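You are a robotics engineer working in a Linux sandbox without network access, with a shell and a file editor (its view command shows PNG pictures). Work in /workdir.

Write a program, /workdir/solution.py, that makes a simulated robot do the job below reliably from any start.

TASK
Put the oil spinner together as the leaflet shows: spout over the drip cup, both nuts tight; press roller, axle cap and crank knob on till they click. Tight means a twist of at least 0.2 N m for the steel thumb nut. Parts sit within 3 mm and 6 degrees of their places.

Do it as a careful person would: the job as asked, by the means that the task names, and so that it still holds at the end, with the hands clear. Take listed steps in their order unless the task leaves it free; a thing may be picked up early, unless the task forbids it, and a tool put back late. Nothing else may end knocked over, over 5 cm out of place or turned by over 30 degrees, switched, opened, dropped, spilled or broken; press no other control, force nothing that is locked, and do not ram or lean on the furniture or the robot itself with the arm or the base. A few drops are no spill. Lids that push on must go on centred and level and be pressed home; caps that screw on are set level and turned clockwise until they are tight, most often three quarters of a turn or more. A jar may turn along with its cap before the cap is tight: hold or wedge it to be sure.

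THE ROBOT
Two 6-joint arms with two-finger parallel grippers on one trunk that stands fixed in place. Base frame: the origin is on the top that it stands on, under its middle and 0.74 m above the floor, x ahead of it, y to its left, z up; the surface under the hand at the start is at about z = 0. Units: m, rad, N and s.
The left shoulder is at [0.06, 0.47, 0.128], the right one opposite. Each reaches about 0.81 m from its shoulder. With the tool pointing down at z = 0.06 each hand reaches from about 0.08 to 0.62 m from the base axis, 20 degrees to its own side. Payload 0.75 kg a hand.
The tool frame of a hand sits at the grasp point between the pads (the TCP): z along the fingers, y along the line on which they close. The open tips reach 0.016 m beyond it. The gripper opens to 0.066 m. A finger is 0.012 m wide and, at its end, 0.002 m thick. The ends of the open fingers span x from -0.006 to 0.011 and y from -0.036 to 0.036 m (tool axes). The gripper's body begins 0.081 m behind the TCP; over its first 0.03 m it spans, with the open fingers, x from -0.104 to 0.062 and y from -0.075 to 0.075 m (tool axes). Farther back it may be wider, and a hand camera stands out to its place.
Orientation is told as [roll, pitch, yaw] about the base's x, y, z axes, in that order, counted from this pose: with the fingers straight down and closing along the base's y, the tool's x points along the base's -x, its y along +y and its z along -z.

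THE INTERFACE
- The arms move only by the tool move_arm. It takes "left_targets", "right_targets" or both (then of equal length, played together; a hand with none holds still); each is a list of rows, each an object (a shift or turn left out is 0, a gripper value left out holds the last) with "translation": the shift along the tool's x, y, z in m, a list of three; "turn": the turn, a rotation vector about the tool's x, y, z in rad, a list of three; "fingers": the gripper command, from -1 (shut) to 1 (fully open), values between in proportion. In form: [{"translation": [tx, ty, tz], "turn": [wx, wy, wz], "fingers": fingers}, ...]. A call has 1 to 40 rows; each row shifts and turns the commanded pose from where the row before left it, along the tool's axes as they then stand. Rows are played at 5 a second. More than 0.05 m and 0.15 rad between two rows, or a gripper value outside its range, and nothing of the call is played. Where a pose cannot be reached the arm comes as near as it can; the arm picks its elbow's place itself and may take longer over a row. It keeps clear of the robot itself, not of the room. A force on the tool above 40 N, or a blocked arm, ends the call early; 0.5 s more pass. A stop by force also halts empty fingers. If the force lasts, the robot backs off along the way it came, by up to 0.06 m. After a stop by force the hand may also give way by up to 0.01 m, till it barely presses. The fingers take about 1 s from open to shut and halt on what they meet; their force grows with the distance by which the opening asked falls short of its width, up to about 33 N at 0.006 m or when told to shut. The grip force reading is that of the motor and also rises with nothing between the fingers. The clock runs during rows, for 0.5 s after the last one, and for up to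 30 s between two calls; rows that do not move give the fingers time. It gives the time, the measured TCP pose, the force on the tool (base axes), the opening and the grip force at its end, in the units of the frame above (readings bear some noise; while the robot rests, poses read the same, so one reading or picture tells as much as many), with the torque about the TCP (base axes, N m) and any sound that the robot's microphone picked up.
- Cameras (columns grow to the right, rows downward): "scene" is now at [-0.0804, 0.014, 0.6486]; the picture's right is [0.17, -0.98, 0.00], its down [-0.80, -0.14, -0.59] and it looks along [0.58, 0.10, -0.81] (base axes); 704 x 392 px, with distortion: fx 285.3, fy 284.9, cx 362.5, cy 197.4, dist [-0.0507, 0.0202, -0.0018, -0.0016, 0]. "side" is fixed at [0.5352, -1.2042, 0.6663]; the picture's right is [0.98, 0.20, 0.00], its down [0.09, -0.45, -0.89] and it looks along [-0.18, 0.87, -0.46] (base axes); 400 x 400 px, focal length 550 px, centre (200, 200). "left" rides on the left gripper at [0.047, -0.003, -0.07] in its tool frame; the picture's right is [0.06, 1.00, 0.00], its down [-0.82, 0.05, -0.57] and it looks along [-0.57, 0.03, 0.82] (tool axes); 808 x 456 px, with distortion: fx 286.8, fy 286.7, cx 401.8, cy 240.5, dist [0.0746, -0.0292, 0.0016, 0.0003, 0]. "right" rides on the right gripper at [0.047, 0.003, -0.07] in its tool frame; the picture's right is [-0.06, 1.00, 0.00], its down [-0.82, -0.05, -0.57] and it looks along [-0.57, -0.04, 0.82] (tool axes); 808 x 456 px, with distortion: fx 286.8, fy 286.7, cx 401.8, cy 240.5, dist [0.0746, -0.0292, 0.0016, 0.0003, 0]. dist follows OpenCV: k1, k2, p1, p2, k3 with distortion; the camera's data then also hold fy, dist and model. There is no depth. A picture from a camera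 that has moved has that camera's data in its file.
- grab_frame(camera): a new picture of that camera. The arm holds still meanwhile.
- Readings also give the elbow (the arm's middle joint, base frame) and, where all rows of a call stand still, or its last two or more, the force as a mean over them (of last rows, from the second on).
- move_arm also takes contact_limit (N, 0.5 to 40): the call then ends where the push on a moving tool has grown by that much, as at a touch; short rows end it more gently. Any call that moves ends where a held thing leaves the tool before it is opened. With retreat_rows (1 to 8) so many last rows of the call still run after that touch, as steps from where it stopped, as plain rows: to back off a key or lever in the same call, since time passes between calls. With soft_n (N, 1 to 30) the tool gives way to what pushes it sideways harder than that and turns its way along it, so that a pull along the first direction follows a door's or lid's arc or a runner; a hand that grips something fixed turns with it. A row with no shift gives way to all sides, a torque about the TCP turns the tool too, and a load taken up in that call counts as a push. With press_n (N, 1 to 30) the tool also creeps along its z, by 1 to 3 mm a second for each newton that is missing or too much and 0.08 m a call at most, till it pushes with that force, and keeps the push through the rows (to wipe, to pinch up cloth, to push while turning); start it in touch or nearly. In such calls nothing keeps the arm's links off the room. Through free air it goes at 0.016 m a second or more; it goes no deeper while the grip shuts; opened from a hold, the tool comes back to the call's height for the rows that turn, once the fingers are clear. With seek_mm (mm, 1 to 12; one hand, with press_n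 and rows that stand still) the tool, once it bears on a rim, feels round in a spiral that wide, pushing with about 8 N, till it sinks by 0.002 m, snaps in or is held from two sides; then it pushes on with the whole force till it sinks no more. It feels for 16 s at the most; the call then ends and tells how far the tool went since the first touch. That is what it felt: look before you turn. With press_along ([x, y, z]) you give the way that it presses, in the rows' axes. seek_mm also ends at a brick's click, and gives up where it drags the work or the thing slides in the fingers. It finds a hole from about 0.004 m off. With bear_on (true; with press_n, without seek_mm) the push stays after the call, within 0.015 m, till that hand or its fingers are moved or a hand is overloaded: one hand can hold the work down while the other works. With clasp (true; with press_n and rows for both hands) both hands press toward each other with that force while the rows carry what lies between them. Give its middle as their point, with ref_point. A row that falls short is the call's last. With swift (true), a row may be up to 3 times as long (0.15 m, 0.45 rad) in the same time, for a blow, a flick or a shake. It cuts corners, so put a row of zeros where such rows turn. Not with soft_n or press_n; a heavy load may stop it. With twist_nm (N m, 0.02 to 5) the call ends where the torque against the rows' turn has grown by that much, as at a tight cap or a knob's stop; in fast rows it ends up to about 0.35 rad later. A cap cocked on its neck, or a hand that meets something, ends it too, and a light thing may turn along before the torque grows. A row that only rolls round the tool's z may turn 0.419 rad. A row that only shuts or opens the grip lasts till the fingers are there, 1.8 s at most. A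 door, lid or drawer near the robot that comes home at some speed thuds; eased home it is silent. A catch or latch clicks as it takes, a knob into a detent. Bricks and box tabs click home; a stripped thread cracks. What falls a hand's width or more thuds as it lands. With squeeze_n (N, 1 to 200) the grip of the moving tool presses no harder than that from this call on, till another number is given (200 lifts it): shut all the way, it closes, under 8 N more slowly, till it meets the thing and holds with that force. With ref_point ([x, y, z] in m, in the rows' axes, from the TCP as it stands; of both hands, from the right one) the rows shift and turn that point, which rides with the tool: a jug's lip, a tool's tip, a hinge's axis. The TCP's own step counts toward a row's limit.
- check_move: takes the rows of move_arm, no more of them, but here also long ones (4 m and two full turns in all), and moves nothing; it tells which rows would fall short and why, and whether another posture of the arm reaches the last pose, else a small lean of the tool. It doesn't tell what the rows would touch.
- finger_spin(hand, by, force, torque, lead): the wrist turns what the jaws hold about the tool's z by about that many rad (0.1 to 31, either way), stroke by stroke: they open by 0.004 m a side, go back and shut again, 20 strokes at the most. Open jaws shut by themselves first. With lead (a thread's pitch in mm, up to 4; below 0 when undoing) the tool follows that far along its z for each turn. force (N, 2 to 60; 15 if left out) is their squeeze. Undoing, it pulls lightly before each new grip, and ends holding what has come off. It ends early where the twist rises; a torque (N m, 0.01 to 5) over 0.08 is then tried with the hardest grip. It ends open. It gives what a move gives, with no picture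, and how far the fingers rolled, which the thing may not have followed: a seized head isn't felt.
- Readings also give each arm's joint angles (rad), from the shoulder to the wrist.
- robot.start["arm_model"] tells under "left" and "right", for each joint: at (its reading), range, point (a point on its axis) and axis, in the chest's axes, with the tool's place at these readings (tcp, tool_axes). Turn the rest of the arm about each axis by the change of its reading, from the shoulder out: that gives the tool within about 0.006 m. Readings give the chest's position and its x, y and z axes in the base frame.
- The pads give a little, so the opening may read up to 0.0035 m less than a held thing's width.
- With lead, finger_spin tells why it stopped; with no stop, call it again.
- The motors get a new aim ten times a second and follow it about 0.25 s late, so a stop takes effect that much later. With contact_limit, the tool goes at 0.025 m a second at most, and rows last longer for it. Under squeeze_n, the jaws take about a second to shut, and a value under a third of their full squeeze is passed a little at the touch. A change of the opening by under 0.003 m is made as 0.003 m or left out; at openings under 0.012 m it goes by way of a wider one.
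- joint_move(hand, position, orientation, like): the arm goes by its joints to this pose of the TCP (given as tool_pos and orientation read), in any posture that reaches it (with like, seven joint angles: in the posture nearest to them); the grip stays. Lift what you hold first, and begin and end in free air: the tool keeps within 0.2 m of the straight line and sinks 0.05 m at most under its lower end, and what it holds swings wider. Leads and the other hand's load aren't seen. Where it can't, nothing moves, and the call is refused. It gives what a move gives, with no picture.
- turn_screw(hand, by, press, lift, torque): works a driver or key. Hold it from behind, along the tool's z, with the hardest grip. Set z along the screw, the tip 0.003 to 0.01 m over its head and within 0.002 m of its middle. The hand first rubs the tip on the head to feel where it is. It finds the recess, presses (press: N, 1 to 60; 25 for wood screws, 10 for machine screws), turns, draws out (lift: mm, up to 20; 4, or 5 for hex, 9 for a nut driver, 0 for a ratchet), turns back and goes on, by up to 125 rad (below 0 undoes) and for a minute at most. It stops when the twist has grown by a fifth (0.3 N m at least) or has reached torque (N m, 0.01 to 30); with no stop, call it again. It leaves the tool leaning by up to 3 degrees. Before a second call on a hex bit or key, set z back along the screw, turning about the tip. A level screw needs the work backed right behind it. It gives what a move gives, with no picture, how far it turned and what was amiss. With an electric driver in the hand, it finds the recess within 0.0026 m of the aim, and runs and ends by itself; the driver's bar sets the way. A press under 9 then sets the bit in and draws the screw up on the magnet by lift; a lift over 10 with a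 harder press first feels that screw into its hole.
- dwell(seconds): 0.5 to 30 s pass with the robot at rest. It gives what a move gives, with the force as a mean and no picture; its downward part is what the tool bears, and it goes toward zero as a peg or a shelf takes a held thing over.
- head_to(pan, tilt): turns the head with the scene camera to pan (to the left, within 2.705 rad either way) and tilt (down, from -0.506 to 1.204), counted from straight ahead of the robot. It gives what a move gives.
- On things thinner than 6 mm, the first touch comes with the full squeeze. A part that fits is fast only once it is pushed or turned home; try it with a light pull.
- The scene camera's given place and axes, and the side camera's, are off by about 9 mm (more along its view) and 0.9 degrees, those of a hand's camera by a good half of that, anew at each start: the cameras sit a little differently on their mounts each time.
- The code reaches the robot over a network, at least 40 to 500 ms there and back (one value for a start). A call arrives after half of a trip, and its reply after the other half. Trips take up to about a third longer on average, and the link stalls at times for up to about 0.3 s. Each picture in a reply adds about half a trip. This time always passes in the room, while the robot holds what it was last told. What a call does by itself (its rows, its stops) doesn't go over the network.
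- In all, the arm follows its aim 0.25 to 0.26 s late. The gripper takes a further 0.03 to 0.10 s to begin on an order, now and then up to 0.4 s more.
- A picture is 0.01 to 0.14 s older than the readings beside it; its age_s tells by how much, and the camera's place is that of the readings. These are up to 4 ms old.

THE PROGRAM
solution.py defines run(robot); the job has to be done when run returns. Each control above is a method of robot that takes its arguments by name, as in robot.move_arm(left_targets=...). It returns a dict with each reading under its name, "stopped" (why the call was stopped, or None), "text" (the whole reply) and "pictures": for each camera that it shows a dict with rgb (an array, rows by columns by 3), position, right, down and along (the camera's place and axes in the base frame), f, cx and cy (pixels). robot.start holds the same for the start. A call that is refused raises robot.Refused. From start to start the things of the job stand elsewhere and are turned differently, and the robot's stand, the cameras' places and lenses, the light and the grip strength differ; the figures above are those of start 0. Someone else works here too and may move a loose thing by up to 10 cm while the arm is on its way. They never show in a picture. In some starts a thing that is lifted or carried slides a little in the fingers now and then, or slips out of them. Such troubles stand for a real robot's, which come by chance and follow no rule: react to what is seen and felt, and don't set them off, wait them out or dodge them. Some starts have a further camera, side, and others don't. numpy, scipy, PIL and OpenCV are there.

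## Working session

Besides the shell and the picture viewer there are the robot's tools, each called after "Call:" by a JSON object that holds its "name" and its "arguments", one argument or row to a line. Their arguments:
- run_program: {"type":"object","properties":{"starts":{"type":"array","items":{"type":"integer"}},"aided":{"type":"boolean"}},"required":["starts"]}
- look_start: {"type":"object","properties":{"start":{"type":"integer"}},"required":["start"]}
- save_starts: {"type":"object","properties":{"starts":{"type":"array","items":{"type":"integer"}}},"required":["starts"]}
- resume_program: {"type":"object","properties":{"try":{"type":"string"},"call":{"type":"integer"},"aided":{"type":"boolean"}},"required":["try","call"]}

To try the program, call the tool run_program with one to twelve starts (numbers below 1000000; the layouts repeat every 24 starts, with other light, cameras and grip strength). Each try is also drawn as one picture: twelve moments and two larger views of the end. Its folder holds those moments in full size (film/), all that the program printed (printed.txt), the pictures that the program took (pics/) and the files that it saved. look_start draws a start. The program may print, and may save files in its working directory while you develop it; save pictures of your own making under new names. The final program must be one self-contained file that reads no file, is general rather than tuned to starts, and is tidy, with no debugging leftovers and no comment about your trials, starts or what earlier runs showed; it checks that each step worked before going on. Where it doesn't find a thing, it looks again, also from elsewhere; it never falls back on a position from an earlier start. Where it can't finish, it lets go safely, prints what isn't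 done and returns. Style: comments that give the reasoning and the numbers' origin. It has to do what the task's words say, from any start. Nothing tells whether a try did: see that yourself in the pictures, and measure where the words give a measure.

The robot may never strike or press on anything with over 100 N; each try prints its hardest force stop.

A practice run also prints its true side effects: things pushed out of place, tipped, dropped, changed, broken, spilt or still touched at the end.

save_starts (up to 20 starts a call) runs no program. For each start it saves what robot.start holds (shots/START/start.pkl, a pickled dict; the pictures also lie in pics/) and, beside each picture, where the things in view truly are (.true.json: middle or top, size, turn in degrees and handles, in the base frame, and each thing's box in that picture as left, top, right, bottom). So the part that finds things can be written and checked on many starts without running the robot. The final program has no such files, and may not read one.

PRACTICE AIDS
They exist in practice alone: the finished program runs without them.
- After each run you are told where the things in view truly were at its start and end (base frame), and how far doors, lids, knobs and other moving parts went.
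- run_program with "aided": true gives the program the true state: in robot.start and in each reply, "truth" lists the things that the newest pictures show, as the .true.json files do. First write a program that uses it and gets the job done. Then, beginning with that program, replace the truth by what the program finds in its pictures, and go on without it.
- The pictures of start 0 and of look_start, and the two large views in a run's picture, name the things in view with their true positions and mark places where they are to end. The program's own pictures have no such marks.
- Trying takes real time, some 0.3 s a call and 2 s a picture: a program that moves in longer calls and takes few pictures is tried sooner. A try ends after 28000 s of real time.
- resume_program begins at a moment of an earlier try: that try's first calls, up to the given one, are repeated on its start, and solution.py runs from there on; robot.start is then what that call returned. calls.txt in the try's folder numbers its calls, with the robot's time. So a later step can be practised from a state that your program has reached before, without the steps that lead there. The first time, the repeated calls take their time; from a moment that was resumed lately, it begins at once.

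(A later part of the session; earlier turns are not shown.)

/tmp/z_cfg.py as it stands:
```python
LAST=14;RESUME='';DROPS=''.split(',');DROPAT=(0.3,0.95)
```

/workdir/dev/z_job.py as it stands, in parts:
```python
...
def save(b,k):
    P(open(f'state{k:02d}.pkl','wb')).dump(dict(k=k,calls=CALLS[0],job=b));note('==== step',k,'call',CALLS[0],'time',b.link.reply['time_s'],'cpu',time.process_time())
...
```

```bash
cd /workdir; cat src/e_arm.py
```

```text
# ---------------------------------------------------------------- the arms

# Link lengths from robot.start["arm_model"]. The joint angles used here are zero with the arm stretched out
# level; the limits are the model's, a little narrowed.
UPPER_ARM, FOREARM, HAND = 0.3059, 0.3, 0.1998
FLANGE = spin(Y, 90 * DEG)
LOWEST = np.array([-2.9, -3.1, 0.0, -2.0, 0.25, -2.9])
HIGHEST = np.array([2.9, -0.25, 2.6, 2.0, 2.1, 2.9])
STRETCH = 0.595                 # shoulder to wrist; at the full 0.606 the elbow would have no control left
SUPPLE = 15 * MM                # the spare reach for fine work; it leaves the elbow bent by 34 degrees
DOWNWARD = spin(Y, 180 * DEG)   # the tool at orientation zero
FULL_OPENING = 66 * MM
LENS = {"left": np.array([47.25, -2.9, -70.5]) * MM, "right": np.array([47.25, 2.9, -70.5]) * MM}    # as given, tool frame

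# A joint comes to rest short of its aim: by its friction, either way, and by its sag. Both were measured over
# many moves, in degrees, as a constant and a share for each N m that the arm's own weight puts on the joint.
FRICTION = np.array([[0.16, 0.53, 0.44, 0.1, 0.22, 0.14], [0, 0.08, 0, 0, 0, 0]]) * DEG
SAG = np.array([[0, 0.18, 0.41, 0, 0, 0], [0, 0.15, 0, 0.66, 0.28, 0]]) * DEG


def links(angles):
    """The frames of elbow, wrist and tool, from the shoulder."""
    q = np.moveaxis(angles, -1, 0)
    elbow = spin(Z, q[0]) @ spin(Y, q[1]) @ shift(UPPER_ARM)
    wrist = elbow @ spin(Y, q[2]) @ shift(FOREARM)
    return elbow, wrist, wrist @ spin(X, q[3]) @ spin(Y, q[4]) @ spin(X, q[5]) @ shift(HAND) @ FLANGE


def angles_for(tool):
    """Joint angles, elbow up, for tool frames given from the shoulder, and the stretch that they take."""
    wrist = tool[..., :3, 3] - HAND * tool[..., :3, Z]
    stretch = length(wrist)
    far = np.clip(stretch, 0.02, UPPER_ARM + FOREARM - 1e-6)
    swing = np.arctan2(wrist[..., Y], wrist[..., X])
    lift = -np.arcsin(wrist[..., Z] / stretch) - np.arccos((UPPER_ARM**2 + far**2 - FOREARM**2) / (2 * UPPER_ARM * far))
    bend = np.arccos((far**2 - UPPER_ARM**2 - FOREARM**2) / (2 * UPPER_ARM * FOREARM))
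    rest = spin(Y, -lift - bend) @ spin(Z, -swing) @ tool @ FLANGE.T
    return np.stack([swing, lift, bend, np.arctan2(rest[..., 1, 0], -rest[..., 2, 0]),
                     np.arccos(np.clip(rest[..., 0, 0], -1, 1)), np.arctan2(rest[..., 0, 1], rest[..., 0, 2])], -1), stretch


def burden(angles):
    """The moments (N m) of the arm's weight that matter, taking 8, 9 and 9 N for upper arm, forearm and hand."""
    elbow, wrist, tool = links(angles)
    hand = 9 * 0.4 * (tool - wrist)[..., :3, 3]
    arm = 8.5 * elbow[..., :3, 3] + 13.5 * wrist[..., :3, 3] + hand
    axes = (elbow[..., :3, Y], wrist[..., :3, X], (wrist @ spin(X, angles[..., 3]))[..., :3, Y])
    result = np.zeros(angles.shape)
    for joint, axis, lever in zip((1, 3, 4), axes, (arm, hand, hand)):
        result[..., joint] = axis[..., Y] * lever[..., X] - axis[..., X] * lever[..., Y]
    return result


def raised(tools, rise, slanted=False):
    """Tool frames that are higher by rise: straight above, or drawn back along their fingers."""
    return tools @ shift(z=rise / tools[..., Z, Z]) if slanted else shift(z=rise) @ tools


def eased(count):
    """Shares of a way for so many rows, starting and ending gently."""
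    speed = np.minimum(np.minimum(np.arange(count), np.arange(count)[::-1]) + 0.5, 2.0)
    return np.cumsum(speed) / speed.sum()


def rows_for(way, turn, pace):
    """How many eased rows a move of that length and turn takes at this share of the greatest speed."""
    return int(np.ceil(max(way / 0.04, turn / 0.12) / pace + 1.5))


class Link:
    """The line to the robot, with its latest readings and the sounds it has reported."""

    def __init__(self, robot):
        self.robot, self.reply, self.heard = robot, robot.start, ""

    def call(self, control, **arguments):
        try:
            self.reply = getattr(self.robot, control)(**arguments)
        except self.robot.Refused as refusal:
            raise Mishap(f"{control} was refused: {refusal}") from refusal
        self.heard += str(self.reply.get("heard", ""))
        return self.reply

    def picture(self, camera):
        return self.robot.grab_frame(camera=camera)["pictures"][camera]


class Arm:
    """One arm. angles are the joints as read; pose is where the tool truly is, given the measured errors."""

    def __init__(self, link, side):
        self.link, self.side = link, side
        start = link.robot.start
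        self.shoulder = shift(*np.add(start["chest position"], start["arm_model"][side]["point"][1]))
        # The tool's place is read with a fixed offset of about a millimetre, which the camera's place is free of.
        camera, self.offset = View(start["pictures"][side]).read, np.zeros(3)
        self.offset = np.clip(apply(self.read_pose, LENS[side]) - camera[:3, 3], -2 * MM, 2 * MM)
        self.read_mount = inv(self.read_pose) @ camera
        self.set_errors(np.zeros(18))
        self.aim = self.read_pose       # the commanded pose, from which the rows count
        self.adrift = True              # whether that is only a guess, as at first and after a stop
        self.bias = np.zeros(6)         # what the friction model leaves unexplained, such as a load's sag
        self.moves = 0                  # free moves since the load last changed
        self.held = None
        self.errand = None              # while the hand is down among things: its goal, and how it came down

    def set_errors(self, errors):
        """The errors of the shoulder's frame, of the six joints' zeros and of the camera's mount."""
        self.errors, self.zeros = errors, errors[6:12]
        self.root, self.mount = self.shoulder @ nudge(errors[:6]), self.read_mount @ nudge(errors[12:])

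    def reading(self, name):
        return self.link.reply[f"{self.side}_{name}"]

    @property
    def read_pose(self):
        return frame(Rotation.from_euler("xyz", self.reading("orientation")).as_matrix(),
                     self.reading("tool_pos") - self.offset) @ DOWNWARD

    @property
    def angles(self):
        return angles_for(inv(self.shoulder) @ self.read_pose)[0]

    @property
    def pose(self):
        return self.pose_at(self.angles)

    @property
    def opening(self):
        return self.reading("grip_width")

    @property
    def has_lost_load(self):
        return self.held is not None and self.opening < self.held.part.width * MM / 2

    def pose_at(self, angles):
        return self.root @ links(angles + self.zeros)[2]

    def solve(self, poses):
        """The joint angles for true poses, and the spare reach (m), which is negative where there are none."""
        angles, stretch = angles_for(inv(self.root) @ poses)
        angles = angles - self.zeros
        return angles, np.where(((angles > LOWEST) & (angles < HIGHEST)).all(-1), STRETCH - stretch, -1.0)

    def look(self):
        view = View(self.link.picture(self.side), self.opening)
        view.angles = angles_for(inv(self.shoulder) @ view.read @ inv(self.read_mount))[0]
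        self.place_view(view)
        return view

    def place_view(self, view):
        view.mount, view.tool = self.mount, self.pose_at(view.angles)
        view.pose = view.tool @ self.mount

    @property
    def resting_aim(self):
        """The commanded pose that holds the arm where it is. A stop leaves one like it, to within some 5 mm."""
        return self.shoulder @ links(self.angles + self.lead(self.angles, 0))[2]

    def take_aim(self):
        """Makes the commanded pose a known one; only in free air."""
        self.bias, self.moves = np.zeros(6), 0
        aim = self.resting_aim
        self.link.call("joint_move", hand=self.side, position=aim[:3, 3].tolist(), like=list(self.reading("joint angles")),
                       orientation=Rotation.from_matrix((aim @ DOWNWARD.T)[:3, :3]).as_euler("xyz").tolist())
        self.aim, self.adrift = aim, False

    def send(self, aims, opening=None, rest=1, **options):
        """Plays rows through the commanded poses, then holds still for some rows."""
        rows = []
        for aim in aims:
            step = step_of(inv(self.aim) @ aim)
            most = 0.41 if abs(np.delete(step, Z)).max() < 1e-7 else 0.145    # a row's limits; a plain roll may be longer
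            count = int(max(length(step[:3]) / most, length(step[3:]) / 0.048)) + 1
            for k in range(count):
                row = step_of(inv(nudge(step * k / count)) @ nudge(step * (k + 1) / count)).round(7)
                rows.append({"translation": row[3:].tolist(), "turn": row[:3].tolist()})
            self.aim = aim
        rows += [{"translation": [0.0, 0.0, 0.0]} for _ in range(rest)]
        if opening is not None:
            rows[0]["fingers"] = float(np.clip(2 * opening / FULL_OPENING - 1, -1, 1))
        astray = False    # what a row falls short by is dropped from the commanded pose, too
        for first in range(0, len(rows), 40):
            reply = self.link.call("move_arm", **{f"{self.side}_targets": rows[first:first + 40]}, **options)
            astray |= "out of reach" in reply["text"]
            if reply["stopped"]:
                break
        if reply["stopped"] or astray:
            self.aim, self.adrift = self.resting_aim, True
        return reply

    def lead(self, angles, way):
        """The aim's lead over joints that move forward (way 1) or back (-1), or that are to stay put (0)."""
        moments = burden(angles)
        return way * (FRICTION[0] + FRICTION[1] * moments) - SAG[0] - SAG[1] * moments + self.bias

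    def drive(self, path, free=True, **options):
        """Moves the joints through the rows of the path. Only moves in free air teach about friction."""
        path = np.atleast_2d(path)
        steps = np.diff(np.vstack([self.angles, path]), axis=0)
        way = np.sign(steps) * (abs(steps) > 1e-5)
        for k in range(1, len(way)):
            way[k] = np.where(way[k] == 0, way[k - 1], way[k])
        reply = self.send(self.shoulder @ links(path + self.lead(path, way))[2], **options)
        if reply["stopped"]:
            if free:
                raise Mishap(reply["stopped"])
        elif free:
            # Each call's aim is off by about a millimetre at random, so a miss is believed only in part.
            miss = abs(way[-1]) * np.clip(path[-1] - self.angles, -DEG, DEG)
            self.bias = np.clip(self.bias + max(1 / (self.moves + 1.5), 0.25) * miss, -1.3 * DEG, 1.3 * DEG)
            self.moves += 1
        return reply

    def swept(self, stations, pace=1.0):
        """The rows of a path that runs straight, in joint angles, from station to station."""
        rows = []
        for start, end in zip(stations, stations[1:]):
            poses = self.pose_at(np.linspace(start, end, 9))
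            steps = step_of(inv(poses[:-1]) @ poses[1:])
            count = rows_for(length(steps[:, 3:]).sum(), length(steps[:, :3]).sum(), pace)
            rows.append(start + eased(count)[:, None] * (end - start))
        return np.vstack(rows)

    def straight(self, goal, pace=0.5):
        """The rows of a path on which the tool runs straight to the goal."""
        start = self.pose
        step = step_of(inv(start) @ goal)
        shares = eased(rows_for(length(step[3:]), length(step[:3]), pace))
        return self.solve(np.array([start @ nudge(share * step) for share in shares]))[0]

    def glide(self, goal, pace=0.5, **options):
        return self.drive(self.straight(goal, pace), **options)

    def withdraw(self, **options):
        """Goes back up to the height from which the errand began."""
        goal, lift, slanted = self.errand
        self.glide(raised(self.pose, max(goal[Z, 3] + lift - self.pose[Z, 3], 0), slanted), **options)
        self.errand = None

    def rates(self, point):
        """How the tool turns and how a point of it (room) moves with each joint: 6 x 6."""
        moved = self.pose_at(self.angles + 1e-5 * np.eye(6)) @ inv(self.pose)
        return step_of(shift(*-point) @ moved @ shift(*point)).T / 1e-5

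    def settle(self, goal, point, tolerance=0.5 * MM, turn=2 * DEG):
        """Brings a point of the tool (its frame) to its place in the goal pose; gives the miss (room).

        Turning the shoulder or the elbow back means crossing up to 20 mm of slack, so the last millimetres are
        made with the swing and the wrist, at the price of a fraction of a degree in lean.
        """
        allowed = np.array([0.8 * DEG, 0.8 * DEG, turn, tolerance, tolerance, 2 * MM])
        for attempt in range(7):
            here = apply(self.pose, point)
            miss = step_of(shift(*-here) @ goal @ inv(self.pose) @ shift(*here))
            if attempt >= SETTLELOG: note("      settle", attempt, miss / np.repeat([DEG, MM], 3), self.angles / DEG, self.bias / DEG, self.reading("contact_force"))
            if attempt == 6 or (length(miss[3:5]) < tolerance and (abs(miss) < allowed).all()):
                return miss[3:]
            rates = self.rates(here) / allowed[:, None]
            for joints in ([0, 4], [0, 4, 5], [0, 3, 4, 5], [0, 1, 3, 4, 5], [0, 1, 2, 3, 4, 5]):
                step = np.zeros(6)
                step[joints] = np.linalg.lstsq(rates[:, joints], miss / allowed, rcond=None)[0]
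                if abs(rates @ step - miss / allowed).max() < 0.85:
                    break
            self.drive(self.angles + np.where(abs(step) > 0.02 * DEG, step, 0))

    def grip(self, opening, **options):
        return self.send([], opening, **options)
```

```bash
cd /workdir; cat > /tmp/sheet.py <<'EOF'
import sys, glob
from PIL import Image, ImageDraw
run, out, cols = sys.argv[1], sys.argv[2], int(sys.argv[3])
names = sys.argv[4:]
files = []
for n in names:
    files += sorted(glob.glob(f"/workdir/runs/{run}/pics/{n}*.png"))
w, h = 640, 361
rows = (len(files) + cols - 1) // cols
sheet = Image.new("RGB", (cols * w, rows * h))
for k, f in enumerate(files):
    im = Image.open(f).convert("RGB").resize((w, h))
    ImageDraw.Draw(im).text((5, 5), f.split("/")[-1], fill=(255, 255, 0))
    sheet.paste(im, ((k % cols) * w, (k // cols) * h))
sheet.save(out)
print(len(files))
EOF
python /tmp/sheet.py 057_start74 /tmp/s74.png 3 216 219 222 224 227 232 235 238 252; python /tmp/sheet.py 057_start79 /tmp/s79.png 3 531 545 547 550 552 554 621 623 625; ls runs/057_start79/pics | grep png | awk -F_ '$1>520 && $1<640' | tr '\n' ' '
```

```text
9
9
522_left.png 525_right.png 527_right.png 529_right.png 531_right.png 537_scene.png 539_left.png 542_right.png 545_left.png 547_left.png 550_right.png 552_right.png 554_right.png 558_left.png 560_left.png 563_right.png 566_left.png 568_left.png 570_left.png 573_right.png 575_right.png 578_left.png 581_right.png 585_left.png 588_right.png 590_right.png 593_left.png 595_left.png 597_left.png 600_right.png 602_right.png 605_left.png 608_right.png 610_right.png 613_scene.png 615_left.png 618_right.png 621_left.png 623_left.png 625_left.png 628_right.png 630_right.png 633_left.png 636_left.png 639_right.png 
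```

View /tmp/s74.png

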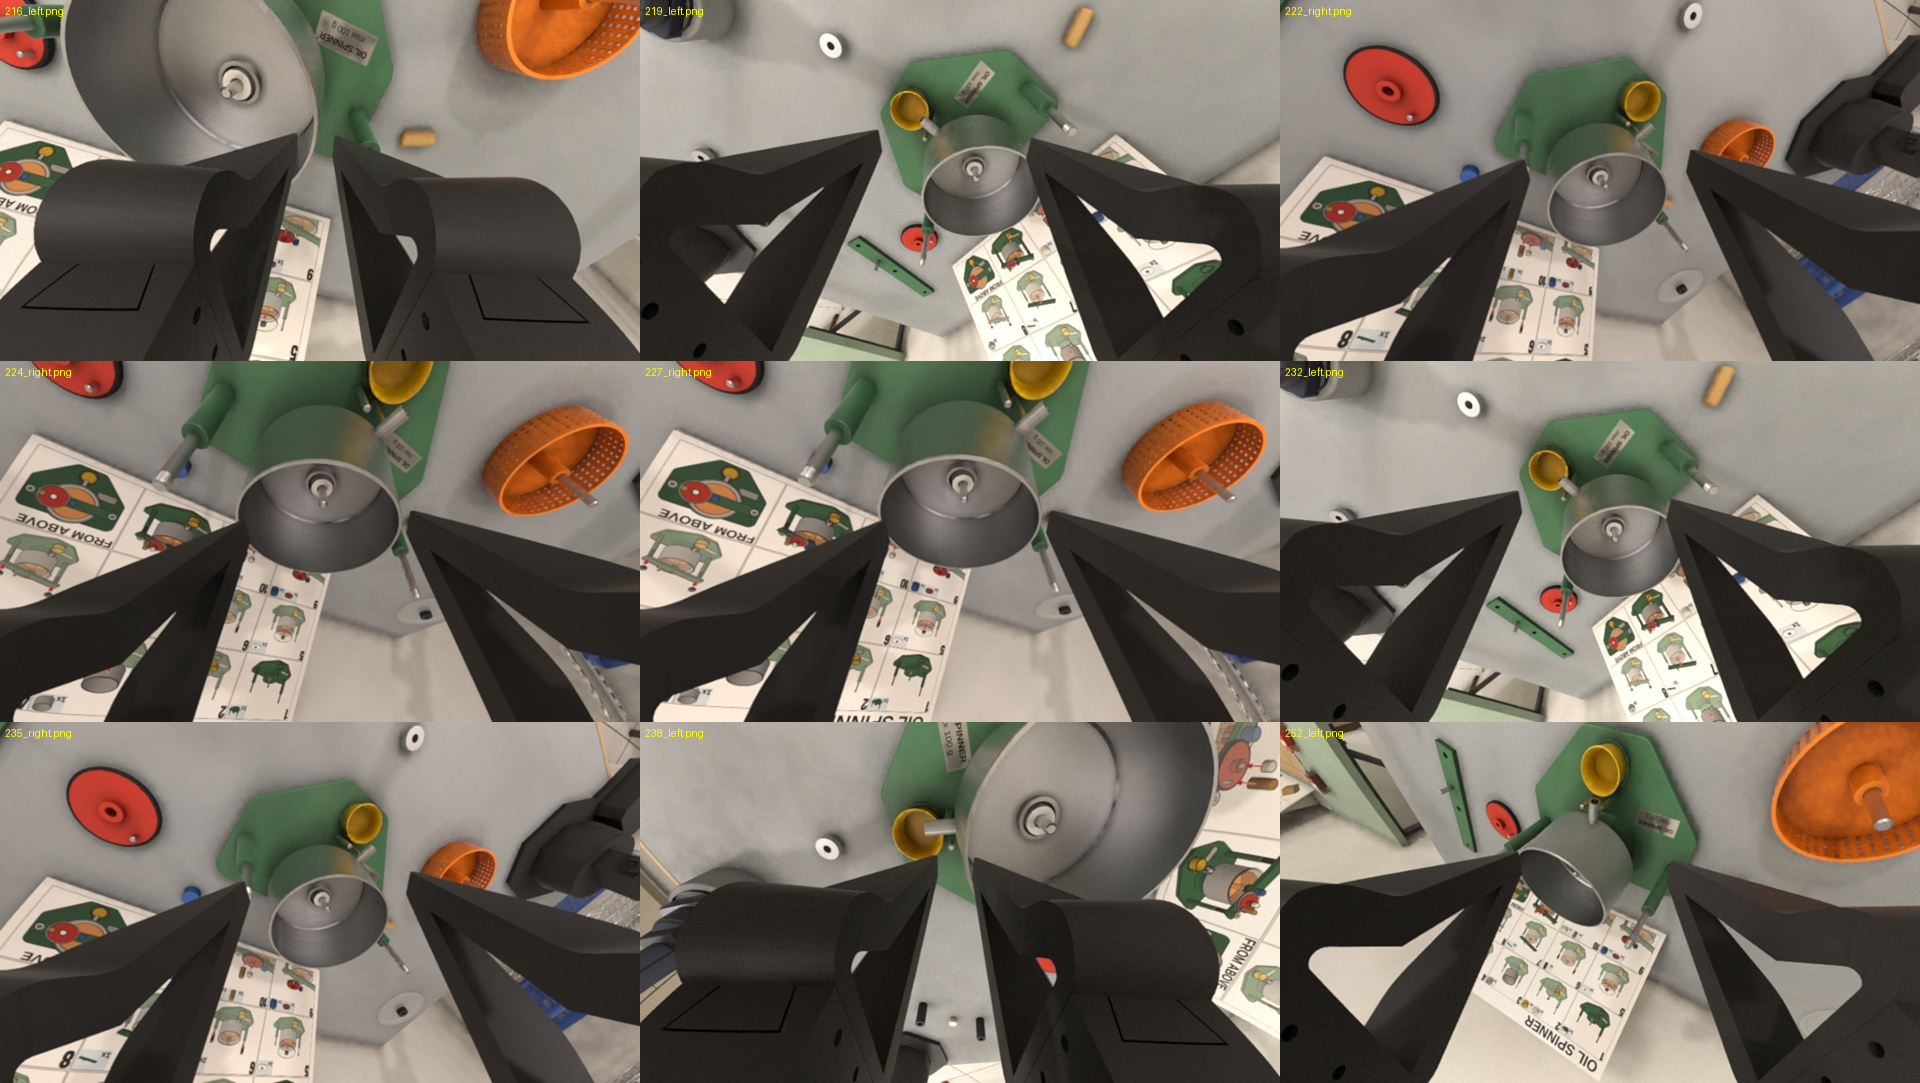

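View /tmp/s79.png

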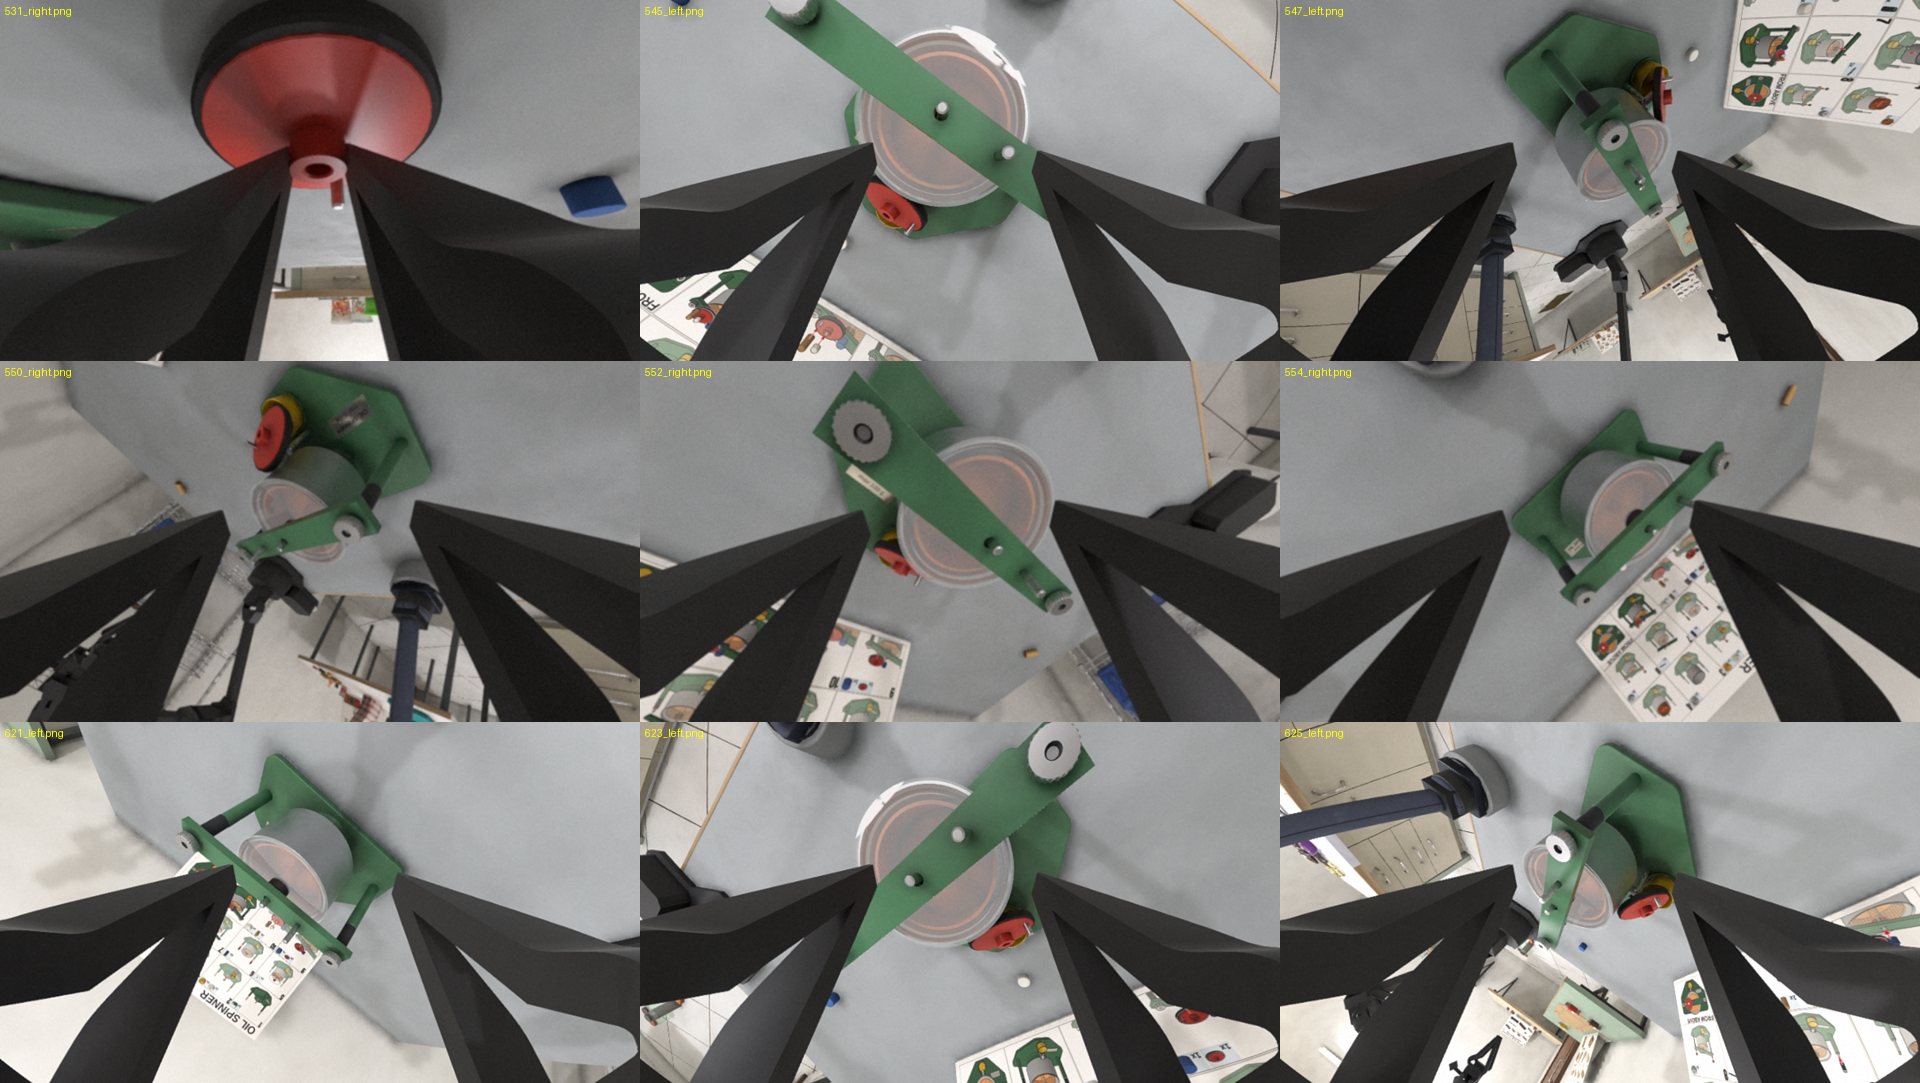

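```bash
cd /workdir; ls runs/057_start74 | head; ls runs/057_start74/pics | head -8; cat runs/057_start74/pics/252_left.json | head -c 900; echo; cat src/c_vision.py
```

```text
calls.txt
film
film.png
pics
printed.txt
solution.py
000_left.json
000_left.png
000_right.json
000_right.png
000_scene.json
000_scene.png
000_side.json
000_side.png
{"position": [0.1669, 0.1857, 0.2817], "right": [-0.0655, 0.9043, -0.4219], "down": [0.6312, 0.3651, 0.6844], "along": [0.7729, -0.2216, -0.5946], "f": 286.8, "cx": 401.8, "cy": 240.5, "fy": 286.7, "dist": [0.0746, -0.0292, 0.0016, 0.0003, 0], "model": "radial", "age_s": 0.043}
# ---------------------------------------------------------------- pictures

# The outline of a finger as the hand's camera sees it (tool frame, mm, y outwards from the pad), fitted to
# pictures at several openings: its far edge, its tip and its near edge.
FINGER_EDGES = np.array([[(-3.6, 0.5, 9.3), (-21.2, 5.4, -38.8)],
                         [(9.3, 0.0, 14.8), (3.3, 0.0, 14.75)],
                         [(15.3, 17.7, -21.3), (7.6, 0.5, 17.4)]])

# Brightness and two colour differences.
OPPONENTS = np.float32([[1 / 3, 1, 0.5], [1 / 3, -1, 0.5], [1 / 3, 0, -1]])


def finger_edges(opening, side):
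    return (FINGER_EDGES + [0, opening / MM / 2, 0]) * [1, side, 1]


class View:
    """One picture. pose is the camera's frame in the room; a hand's camera also has a mount and fingers in view."""

    def __init__(self, picture, opening=None):
        self.rgb = cv2.GaussianBlur(picture["rgb"].astype(np.float32), (0, 0), 0.7)
        self.tones = np.sqrt(self.rgb + 10) @ OPPONENTS    # the root evens out the grain of dark and light places
        self.size = np.array(self.rgb.shape[1::-1])
        self.focal = np.array([picture["f"], picture.get("fy", picture["f"])])
        self.centre = np.array([picture["cx"], picture["cy"]])
        self.distortion = picture.get("dist", np.zeros(5))
        axes = Rotation.from_matrix(np.column_stack([picture["right"], picture["down"], picture["along"]]))
        self.read = self.pose = frame(axes.as_matrix(), picture["position"])
        self.opening, self.mount = opening, None

    @cached_property
    def tint(self):
        """Logs of brightness, of red to green and of blue to green, counted from those of the bare table."""
        logs = np.log(self.rgb + 4) @ np.float32([[1 / 3, 1, 0], [1 / 3, -1, -1], [1 / 3, 0, 1]])
        points = apply(inv(self.pose), np.column_stack(grid(span(0.03, 0.6, 0.01), span(-0.55, 0.6, 0.01), [0])))
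        samples = np.vstack([self.sample(logs, self.project(points[self.shows(points)])), (np.log(120), 0, 0)])
        return logs - np.median(samples[length(samples[:, 1:]) < 0.28], axis=0).astype(np.float32)    # it is grey

    def project(self, points):
        """Pixels of points in the camera's frame."""
        depth = np.maximum(points[..., Z], MM)
        x, y = np.clip(points[..., X] / depth, -2.2, 2.2), np.clip(points[..., Y] / depth, -1.4, 1.4)
        k1, k2, p1, p2, k3 = self.distortion
        r2 = np.minimum(x * x + y * y, 3.2)    # beyond the picture's corners the polynomial would fold back
        gain = 1 + r2 * (k1 + r2 * (k2 + r2 * k3))
        return self.centre + self.focal * np.stack([x * gain + 2 * p1 * x * y + p2 * (r2 + 2 * x * x),
                                                    y * gain + p1 * (r2 + 2 * y * y) + 2 * p2 * x * y], -1)

    def shows(self, points):
        """Which points (camera's frame) lie within the picture and not behind the fingers."""
        pixels = self.project(points)
        seen = (points[..., Z] > 0.02) & (pixels > 5).all(-1) & (pixels < self.size - 6).all(-1)
        if self.mount is not None:
            rays = unit(points @ self.mount[:3, :3].T)
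            for side in (-1, 1):
                edges = finger_edges(self.opening, side) * MM - self.mount[:3, 3]
                normals = unit(np.cross(edges[:, 0], edges[:, 1]))
                normals *= np.sign(normals @ edges[[2, 0, 0], [0, 1, 1]].T).diagonal()[:, None]
                seen &= (rays @ normals.T < -0.012).any(-1)    # 0.012 rad is some three pixels
            # The fingers' roots come into view from the sides as they shut.
            wide = (self.opening / 2 + 7 * MM) / (19 * MM)
            seen &= (rays[..., X] > -0.42 * rays[..., Z]) | (abs(rays[..., Y]) < wide * rays[..., Z])
        return seen

    def sample(self, image, pixels):
        flat = pixels.reshape(-1, 2).astype(np.float32)
        padded = np.resize(flat, (len(flat) // 1024 + 1, 1024, 2))    # remap takes 32767 rows or columns at most
        values = cv2.remap(image, padded, None, cv2.INTER_LINEAR, borderMode=cv2.BORDER_REPLICATE)
        return values.reshape((-1,) + image.shape[2:])[:len(flat)].reshape(pixels.shape[:-1] + image.shape[2:])

    def density(self, pose):
        """Points per metre of outline that make one every 2.5 pixels."""
        return 0.4 * self.focal[0] / max(length(self.pose[:3, 3] - pose[:3, 3]), 0.08)

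    def outline(self, body, pose, others=None):
        """The body's edges that show: points (room), their pixels and the edges' normals in the picture."""
        eye = self.pose[:3, 3]
        points, tangents = body.outline(apply(inv(pose), eye), self.density(pose))
        points, tangents = apply(pose, points), tangents @ pose[:3, :3].T
        seen = self.shows(apply(inv(self.pose), points))
        if others is not None:
            seen[seen] = ~others.hides(eye, points[seen])
        return points[seen], *self.trace(points[seen], tangents[seen])

    def trace(self, points, tangents):
        """The pixels of points on edges (room), and the edges' normals in the picture."""
        pixels, ahead = self.project(apply(inv(self.pose), np.array([points, points + 1e-4 * tangents])))
        return pixels, unit(ahead - pixels)[:, ::-1] * (1, -1)

    def edges_near(self, pixels, normals, reach):
        """How far along each normal the likeliest edge lies (pixels), and how strong it is (0 to 1)."""
        steps = np.arange(-reach - 1, reach + 1.01, 0.5)
        across = pixels[:, None] + steps[:, None] * normals[:, None]
        along = np.c_[-normals[:, Y], normals[:, X]][:, None]
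        profile = sum(self.sample(self.tones, across + k * along) for k in (-1, 0, 1)) / 3
        slope = length(profile[:, 4:] - profile[:, :-4])
        before, here, after, steps = slope[:, :-2], slope[:, 1:-1], slope[:, 2:], steps[3:-3]
        peak = (here > before) & (here >= after) & (here > 0.25)    # the grain stays under 0.25
        merit = peak * np.sqrt(np.minimum(here, 2.5)) * np.exp(-0.5 * (steps / (0.6 * reach)) ** 2)
        best = np.arange(len(pixels)), merit.argmax(1)
        summit = 0.25 * (before - after)[best] / np.minimum((before + after - 2 * here)[best], -1e-6)
        return np.where(peak[best], steps[best[1]] + summit, 0), peak[best] * np.minimum(here[best] / 1.5, 1)

    def has_edge(self, pixels, normals):
        gaps, strengths = self.edges_near(pixels, normals, 2)
        return (abs(gaps) < 0.9) & (strengths > 0)

    def contrast(self, image, pixels, offsets):
        """How much the image differs between the two sides of each pixel; 1.5 is a clear edge."""
        change = self.sample(image, pixels + offsets) - self.sample(image, pixels - offsets)
        return np.minimum(length(change.reshape(pixels.shape[:-1] + (image[0, 0].size,))), 1.5)

    def best_motion(self, body, pose, motions, others=None, image=None, blur=1.0):
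        """The pose after that one of the motions (room) which brings the body's outline onto the most contrast."""
        points, _, normals = self.outline(body, pose, others)
        if len(points) < 6:
            return pose
        keep = slice(None, None, len(points) // 200 + 1)
        points, offset = points[keep], 1.5 * blur * normals[keep]
        image = cv2.GaussianBlur(self.tones if image is None else image, (0, 0), blur)
        merit = [self.contrast(image, self.project(apply(inv(self.pose) @ some, points)), offset).mean(1)
                 for some in np.array_split(motions, len(motions) // 1000 + 1)]
        return motions[np.concatenate(merit).argmax()] @ pose


@dataclass
class Fit:
    pose: np.ndarray
    support: float        # the share of the outline that lies on an edge of the picture
    count: int            # the points of the outline that show
    weight: np.ndarray    # 6 x 6, how firmly the picture holds the pose (inverse covariance)


def fit(views, body, pose, spread, others=None, reach=6, expected=None, pivot=None):
    """Moves the body until its outline lies on the edges in the pictures.

    spread (three turns in degrees, three shifts in mm, in the pivot's frame) tells how far it may be from the
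    expected pose; reach is how many pixels its outline may be off at first.
    """
    expected = pose if expected is None else expected
    pivot = shift(*expected[:3, 3]) if pivot is None else pivot
    prior = np.diag(1 / (np.array(spread) * np.repeat([DEG, MM], 3)) ** 2)
    for reach in [r for r in (12, 9, 6, 4) if r <= reach] + [3, 2, 2]:
        rates, gaps, strengths = [], [], []
        for view in views:
            points, pixels, normals = view.outline(body, pose, others)
            gap, strength = view.edges_near(pixels, normals, reach)
            seen = inv(view.pose)
            pull = np.column_stack([((view.project(apply(seen, points + 1e-5 * axis)) - pixels) * normals).sum(1)
                                    for axis in pivot[:3, :3].T]) / 1e-5
            rates.append(np.c_[np.cross(apply(inv(pivot), points), pull), pull])
            gaps.append(gap)
            strengths.append(strength)
        rate, gap, strength = np.vstack(rates), np.concatenate(gaps), np.concatenate(strengths)
        if len(gap) < 6:
            return Fit(expected, 0.0, 0, np.zeros((6, 6)))
        strayed, step = step_of(inv(pivot) @ pose @ inv(expected) @ pivot), np.zeros(6)
        for _ in range(5):
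            # Points on another edge count for little; neighbours err alike, so each is trusted to a pixel only.
            trust = strength / (1 + ((gap - rate @ step) / (0.17 * reach)) ** 2)
            weight = rate.T @ (trust[:, None] * rate)
            step = np.linalg.solve(weight + prior, rate.T @ (trust * gap) - prior @ strayed)
        pose = pivot @ nudge(step) @ inv(pivot) @ pose
    return Fit(pose, np.mean((abs(gap - rate @ step) < 0.7) & (strength > 0)), len(gap), weight)
```

```bash
cd /workdir; sed -n 150,290p src/b_shapes.py; ls dev; ls runs/*/hunt*.pkl | wc -l; ls -d shots/* | tr '\n' ' '
```

```text
                 for points, tangents in shape.outline(own_eye, density)]
        points, tangents = (np.vstack(column) for column in zip(*found))
        seen = ~self.hides(eye, points)
        return points[seen], tangents[seen]

    def hides(self, eye, points):
        hidden = np.zeros(len(points), bool)
        if self.shapes and len(points):
            to_balls = self.balls[:, :3] - eye
            in_line = unit(points - eye) @ to_balls.T > np.sqrt(abs(length(to_balls) ** 2 - self.balls[:, 3] ** 2))
            in_line |= length(to_balls) < self.balls[:, 3]
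            for k in np.flatnonzero(in_line.any(0)):
                some, back = in_line[:, k], self.backs[k]
                hidden[some] |= self.shapes[k][0].hides(apply(back, eye), apply(back, points[some]))
        return hidden

    @cached_property
    def backs(self):
        return inv(np.array([pose for _, pose in self.shapes]))

    @cached_property
    def balls(self):
        return np.array([[*pose[:3, :3] @ shape.ball[:3] + pose[:3, 3], shape.ball[3]] for shape, pose in self.shapes])

    def surface(self, step):
        return np.vstack([apply(pose, shape.surface(step)) for shape, pose in self.shapes])

    @cached_property
    def cloud(self):
        """Points on the surface, closer together than a finger is wide."""
        return self.surface(7 * MM)


def box(x0, x1, y0, y1):
    return [(x0, y0), (x1, y0), (x1, y1), (x0, y1)]


# ---------------------------------------------------------------- the parts

# All sizes were measured by fitting these shapes to close pictures of the parts. A part's frame lies under its
# axis as it stands. The base's frame lies under the centre pin, x towards the wheel's side, the cup towards -y.
POST, AXLE, CRANK, CUP_RING = 112.0, 51.4, 29.1, -108.4

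BASE = Body(
    Slab([(-40, -141.8), (40, -141.8), (129.6, -50), (129.6, 59.7), (-129.6, 59.7), (-129.6, -50)], 0, 12.6, corner=12),
    Slab(box(-100.4, -43.7, -70.4, -45.7), 14, 14.1),                                   # label
    Tube(24.2, 14, 15.9, "t", at=(0, CUP_RING, 0)),
    Tube(42, 14, 47, ""), Tube(50, 47, 49.5, "t"),                                      # pedestal
    Tube(12.5, 49.5, 63.4, "t"), Tube(4, 63.4, 101, "s"),                               # collar and centre pin
    *[shape for side in (-1, 1) for shape in (
        Tube(8.5, 14, 107.2, "ts", at=(side * POST, 0, 0)),                             # post
        Tube(3.9, 107.2, 168, "s", at=(side * POST, 0, 0)),                             # its stud
        Tube(3.1, 29, 65, "s", at=(side * 10.2, -76.8, 0)))])                           # fork for the spout

# The leaflet leans back from its foot edge (its frame, x away from the robot); its stand ends 193 mm behind.
# Its place is found to 10 mm only, so for what it hides it is taken that much wider and thicker.
SHEET = Slab(box(0, 308, -210, 210), -1, 0, pose=shift(z=5 * MM) @ spin(Y, -59 * DEG))
LEAFLET = Body(Slab(box(0, 308, -220, 220), -1, 10, pose=SHEET.pose))
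LEAFLET_DEPTH = 193 * MM

UPRIGHT, LYING, UPTURNED = 0.0, 90 * DEG, 180 * DEG
HEADINGS = np.arange(0, 360, 15) * DEG
AT_AXIS = tuple((0, 0, heading) for heading in HEADINGS)
AT_DRUM_WALL = tuple((69 * np.cos(a), 69 * np.sin(a), a + side * 90 * DEG) for a in HEADINGS for side in (-1, 1))
ACROSS_BAR = tuple((x, 0, heading) for x in (0, 20, -20) for heading in (0, 180 * DEG))


@dataclass(eq=False)
class Part:
    name: str
    body: Body                  # its first shape has the part's colour
    colour: str
    width: float                # mm between the pads
    floor: float                # mm above the part's foot that the fingertips go down to
    grips: tuple = AT_AXIS      # where in its plan the pads may close (mm), and the hand's heading there
    rests: tuple = (UPRIGHT,)   # the leans at which it can rest on the table, the usual one first
    mark: Body = None           # the detail that tells which way it faces
    turns: tuple = ()           # the turns that change nothing but the mark's place
    is_round: bool = True       # whether its turn about its own axis is of no account
    squeeze: float = 200.0      # N; 200 is the gripper's full force
    pad: float = 4.0            # mm along the tool's x at which it is held; the pads' middle is at 4

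    @cached_property
    def height(self):
        return self.body.cloud[:, Z].max()

    @cached_property
    def radius(self):
        return length(self.body.cloud[:, :2]).max()

    @cached_property
    def centre(self):
        """Roughly its centre of mass."""
        return np.array([0, 0, self.body.cloud[:, Z].mean()])

    @cached_property
    def face(self):
        """Points on the coloured shape."""
        return Body(self.body.shapes[0][0]).surface(max(self.radius / 8, 2.5 * MM))

    def resting(self, lean):
        """The part's frame as it rests with that lean, its middle over the origin."""
        pose = spin(Y, lean) @ shift(z=-self.height / 2)
        return shift(z=-apply(pose, self.body.cloud)[:, Z].min()) @ pose


ANY_YAW, HALF_TURN = spin(Z, np.arange(0, 360, 1.5) * DEG), spin(Z, np.r_[0, np.pi])
SPOUT = Tube(6, 72, 96, "ts", at=(0, 0, 8), turn=spin(X, 90 * DEG))
AXLE_PIN = Tube(4, 10, 41, "ts", bevel=0.5, at=(AXLE, 0, 0))
BAR_HOLES = [Tube(radius, 9.9, 10, "t", at=(x, 0, 0)) for x, radius in ((-POST, 4.5), (0, 5.2), (POST, 4.5))]
CRANK_PIN = Tube(3, 11.2, 25, "ts", bevel=0.5, at=(CRANK, 0, 0))
HOLE = Body(Tube(3.5, 0, 0.1, "b"), Tube(40, -3, 3, "", 8))    # the hood keeps grazing views from counting


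def push_on(name, tube, colour, floor, rests=(UPRIGHT, LYING)):
    """A cylinder with a blind hole in its foot."""
    return Part(name, Body(tube), colour, 2 * tube.radius / MM, floor, rests=rests, mark=HOLE,
                turns=np.array([EYE, shift(z=tube.top) @ spin(Y, UPTURNED)]))


BUSH = Part("bearing bush", Body(Tube(11, 0, 10, "tsbij", 4.45, bevel=0.2)), "white", 22, 2, rests=(UPRIGHT, LYING))
CUP = Part("drip cup", Body(Tube(24.4, 0, 27.4, "b", 23.6, foot=21.6), Tube(20.2, 0, 1.35, "t"), Bead(25.2, 28.2, 1.6)),
           "yellow", 49, 14, rests=(UPRIGHT, LYING), squeeze=8)
DRUM = Part("drum", Body(Tube(70, 0, 80, "tis", 67.9), Tube(69, 0, 2, "", 13.3), Tube(16.5, 2, 13.1, "ti", 13.3), SPOUT),
            "steel", 2, 58, AT_DRUM_WALL, mark=Body(SPOUT), turns=ANY_YAW, is_round=False)
BASKET = Part("basket", Body(Tube(58, 0, 44.6, "tisb", 54.8), Tube(57, 0, 2, ""), Tube(9, 2, 44.6, "ts"),
                             Tube(4, 44.6, 96, "ts", bevel=0.5)), "orange", 8, 72)
LID = Part("lid", Body(Tube(15, 9.5, 21.3, "tsbi", 4.95, bevel=0.3), Tube(72, 6, 9, "t", 4.95), Tube(66, 0, 6, "", 64)),
           "black", 29.6, 11.5)
SLEEVE = Part("spacer sleeve", Body(Tube(9, 0, 40, "tsbij", 4.45, bevel=0.2)), "black", 18, 22, rests=(UPRIGHT, LYING))
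BAR = Part("bridge bar", Body(Slab(box(-128, 128, -18, 18), 0, 10, "tb", 3), AXLE_PIN, *BAR_HOLES),
           "green", 36, 1.5, ACROSS_BAR, mark=Body(AXLE_PIN), turns=HALF_TURN, is_round=False)
NUT = Part("thumb nut", Body(Tube(12.3, 3.5, 14, "tsbi", 4.2), Tube(8, 0, 3.5, "bj", 4.2)), "steel", 25.2, 1.5,
           rests=(UPRIGHT, LYING), pad=3)
SPUN_NUT = replace(NUT, floor=4, pad=0)    # on its stud it is held on the tool's axis, so that a roll turns it
WHEEL = Part("hand wheel", Body(Tube(37.2, 0, 11.2, "t"), Tube(40, 2.6, 9.4, "tb"), Tube(9.9, 11.2, 22, "tis", 4.43),
                                CRANK_PIN),
             "red", 19.8, 13, mark=Body(CRANK_PIN), turns=ANY_YAW, is_round=False)
ROLLER = push_on("drive roller", Tube(11, 0, 18, bevel=0.3), "blue", 5)
CAP = push_on("axle cap", Tube(9, 0, 13, bevel=0.1, dome=2.8), "white", 3)
KNOB = push_on("crank knob", Tube(9, 0, 36, bevel=0.2, dome=3.5), "tan", 16, rests=(LYING, UPRIGHT))
armfit.py
armfit2.py
armfit3.py
ba0.py
ba1.py
ba2.py
base0.py
base1.py
basetest.py
boxed.py
crops.py
findtest.py
fing.py
fing2.py
fitbase.py
fitbase2.py
hyst.py
ins.py
kin.py
kintest.py
lint.py
measset.py
mk.sh
mont.py
off.py
parts0.py
pinset.py
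plantest.py
plotsteps.py
pv.py
shape.py
slips.py
st.sh
stats.py
sum.sh
sweeps.py
tilts.py
track.py
up.py
vis.py
vs.sh
z_job.py
z_kp.py
z_note.py
z_nut.py
z_probe.py
z_stop.py
z_sweep.py
z_touch.py
z_twist.py
213
shots/0 shots/1 shots/10 shots/11 shots/12 shots/13 shots/14 shots/15 shots/16 shots/17 shots/18 shots/19 shots/2 shots/20 shots/21 shots/22 shots/23 shots/3 shots/4 shots/5 shots/6 shots/7 shots/8 shots/9 
```

Call:
{"name": "save_starts", "arguments": {
  "starts": [74,79]
}}

```text
shots/74: start.pkl, pics/000_scene.true.json, pics/000_right.true.json, pics/000_left.true.json, pics/000_side.true.json
shots/79: start.pkl, pics/000_scene.true.json, pics/000_right.true.json, pics/000_left.true.json, pics/000_side.true.json
```

```bash
cd /workdir; ls runs/057_start74/pics | grep png | head -40 | tr '\n' ' '; echo; head -20 runs/057_start74/calls.txt | cut -c1-200; cat dev/mk.sh; cat build.py; ls /tmp/*.py | head -80 | tr '\n' ' '; grep -l hunt /tmp/*.py dev/*.py
```

```text
000_left.png 000_right.png 000_scene.png 000_side.png 008_scene.png 010_left.png 013_left.png 015_left.png 017_right.png 020_right.png 022_right.png 025_left.png 028_left.png 030_left.png 033_left.png 036_left.png 039_left.png 041_left.png 044_left.png 048_right.png 051_right.png 053_right.png 056_right.png 059_right.png 061_right.png 064_right.png 066_right.png 069_right.png 071_right.png 074_right.png 076_right.png 080_left.png 083_left.png 085_left.png 087_left.png 091_right.png 093_right.png 095_right.png 101_right.png 103_right.png 
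1 1.2 s joint_move
2 5.0 s move_arm
3 6.2 s joint_move
4 9.3 s move_arm
5 10.7 s head_to
6 11.0 s grab_frame
7 15.7 s move_arm
8 16.0 s grab_frame
9 18.1 s move_arm
10 18.4 s grab_frame
11 20.7 s move_arm
12 21.1 s grab_frame
13 22.9 s move_arm
14 23.2 s grab_frame
15 25.1 s move_arm
16 25.5 s grab_frame
17 28.2 s move_arm
18 28.5 s grab_frame
19 32.5 s move_arm
20 32.9 s grab_frame
#!/bin/bash
# mk.sh LAST [statefile] ; env DROPS="lid,drum" DROPAT="0.3,0.95"
cd /workdir; echo "LAST=$1;RESUME='$2';DROPS='$DROPS'.split(',');DROPAT=(${DROPAT:-0.3,0.95})" > /tmp/z_cfg.py; python build.py dev/z_note.py /tmp/z_cfg.py dev/z_job.py && python -c "import solution"
import ast,glob,sys
# build.py [devfile ...]: concatenates src/[a-y]_*.py (+ dev files) into solution.py; without dev files the logging is left out
text=''.join(open(f).read() for f in sorted(glob.glob('/workdir/src/[a-y]_*.py')))
if len(sys.argv)==1:
    def logs(n): return isinstance(n,ast.Expr) and isinstance(n.value,ast.Call) and getattr(n.value.func,'id','') in ('note','show','dump')
    drop=set()
    for n in ast.walk(ast.parse(text)):
        if logs(n) or (isinstance(n,ast.If) and not n.orelse and all(map(logs,n.body))): drop|=set(range(n.lineno,n.end_lineno+1))
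    text=''.join(l for k,l in enumerate(text.splitlines(True),1) if k not in drop)
text+=''.join(open(f).read() for f in sys.argv[1:])
open('/workdir/solution.py','w').write(text.rstrip('\n')+'\n')
/tmp/a.py /tmp/arcs.py /tmp/arcs2.py /tmp/b.py /tmp/b1.py /tmp/b2.py /tmp/b3.py /tmp/b4.py /tmp/b5.py /tmp/b6.py /tmp/b7.py /tmp/b8.py /tmp/b9.py /tmp/capf.py /tmp/capv.py /tmp/col.py /tmp/cup3.py /tmp/cupfit.py /tmp/cupset.py /tmp/e1.py /tmp/e2.py /tmp/e3.py /tmp/e4.py /tmp/e5.py /tmp/e6.py /tmp/e7.py /tmp/ed.py /tmp/fing.py /tmp/fr.py /tmp/grey.py /tmp/h_job_old.py /tmp/hole.py /tmp/hole2.py /tmp/holeset.py /tmp/lay.py /tmp/leaf.py /tmp/m.py /tmp/m2.py /tmp/meas2.py /tmp/mk.py /tmp/post.py /tmp/refit.py /tmp/sheet.py /tmp/solution_046.py /tmp/solution_057.py /tmp/t.py /tmp/t1.py /tmp/t2.py /tmp/t3.py /tmp/t4.py /tmp/t5.py /tmp/t6.py /tmp/w1.py /tmp/z_cfg.py /tmp/solution_046.py
/tmp/solution_057.py
```

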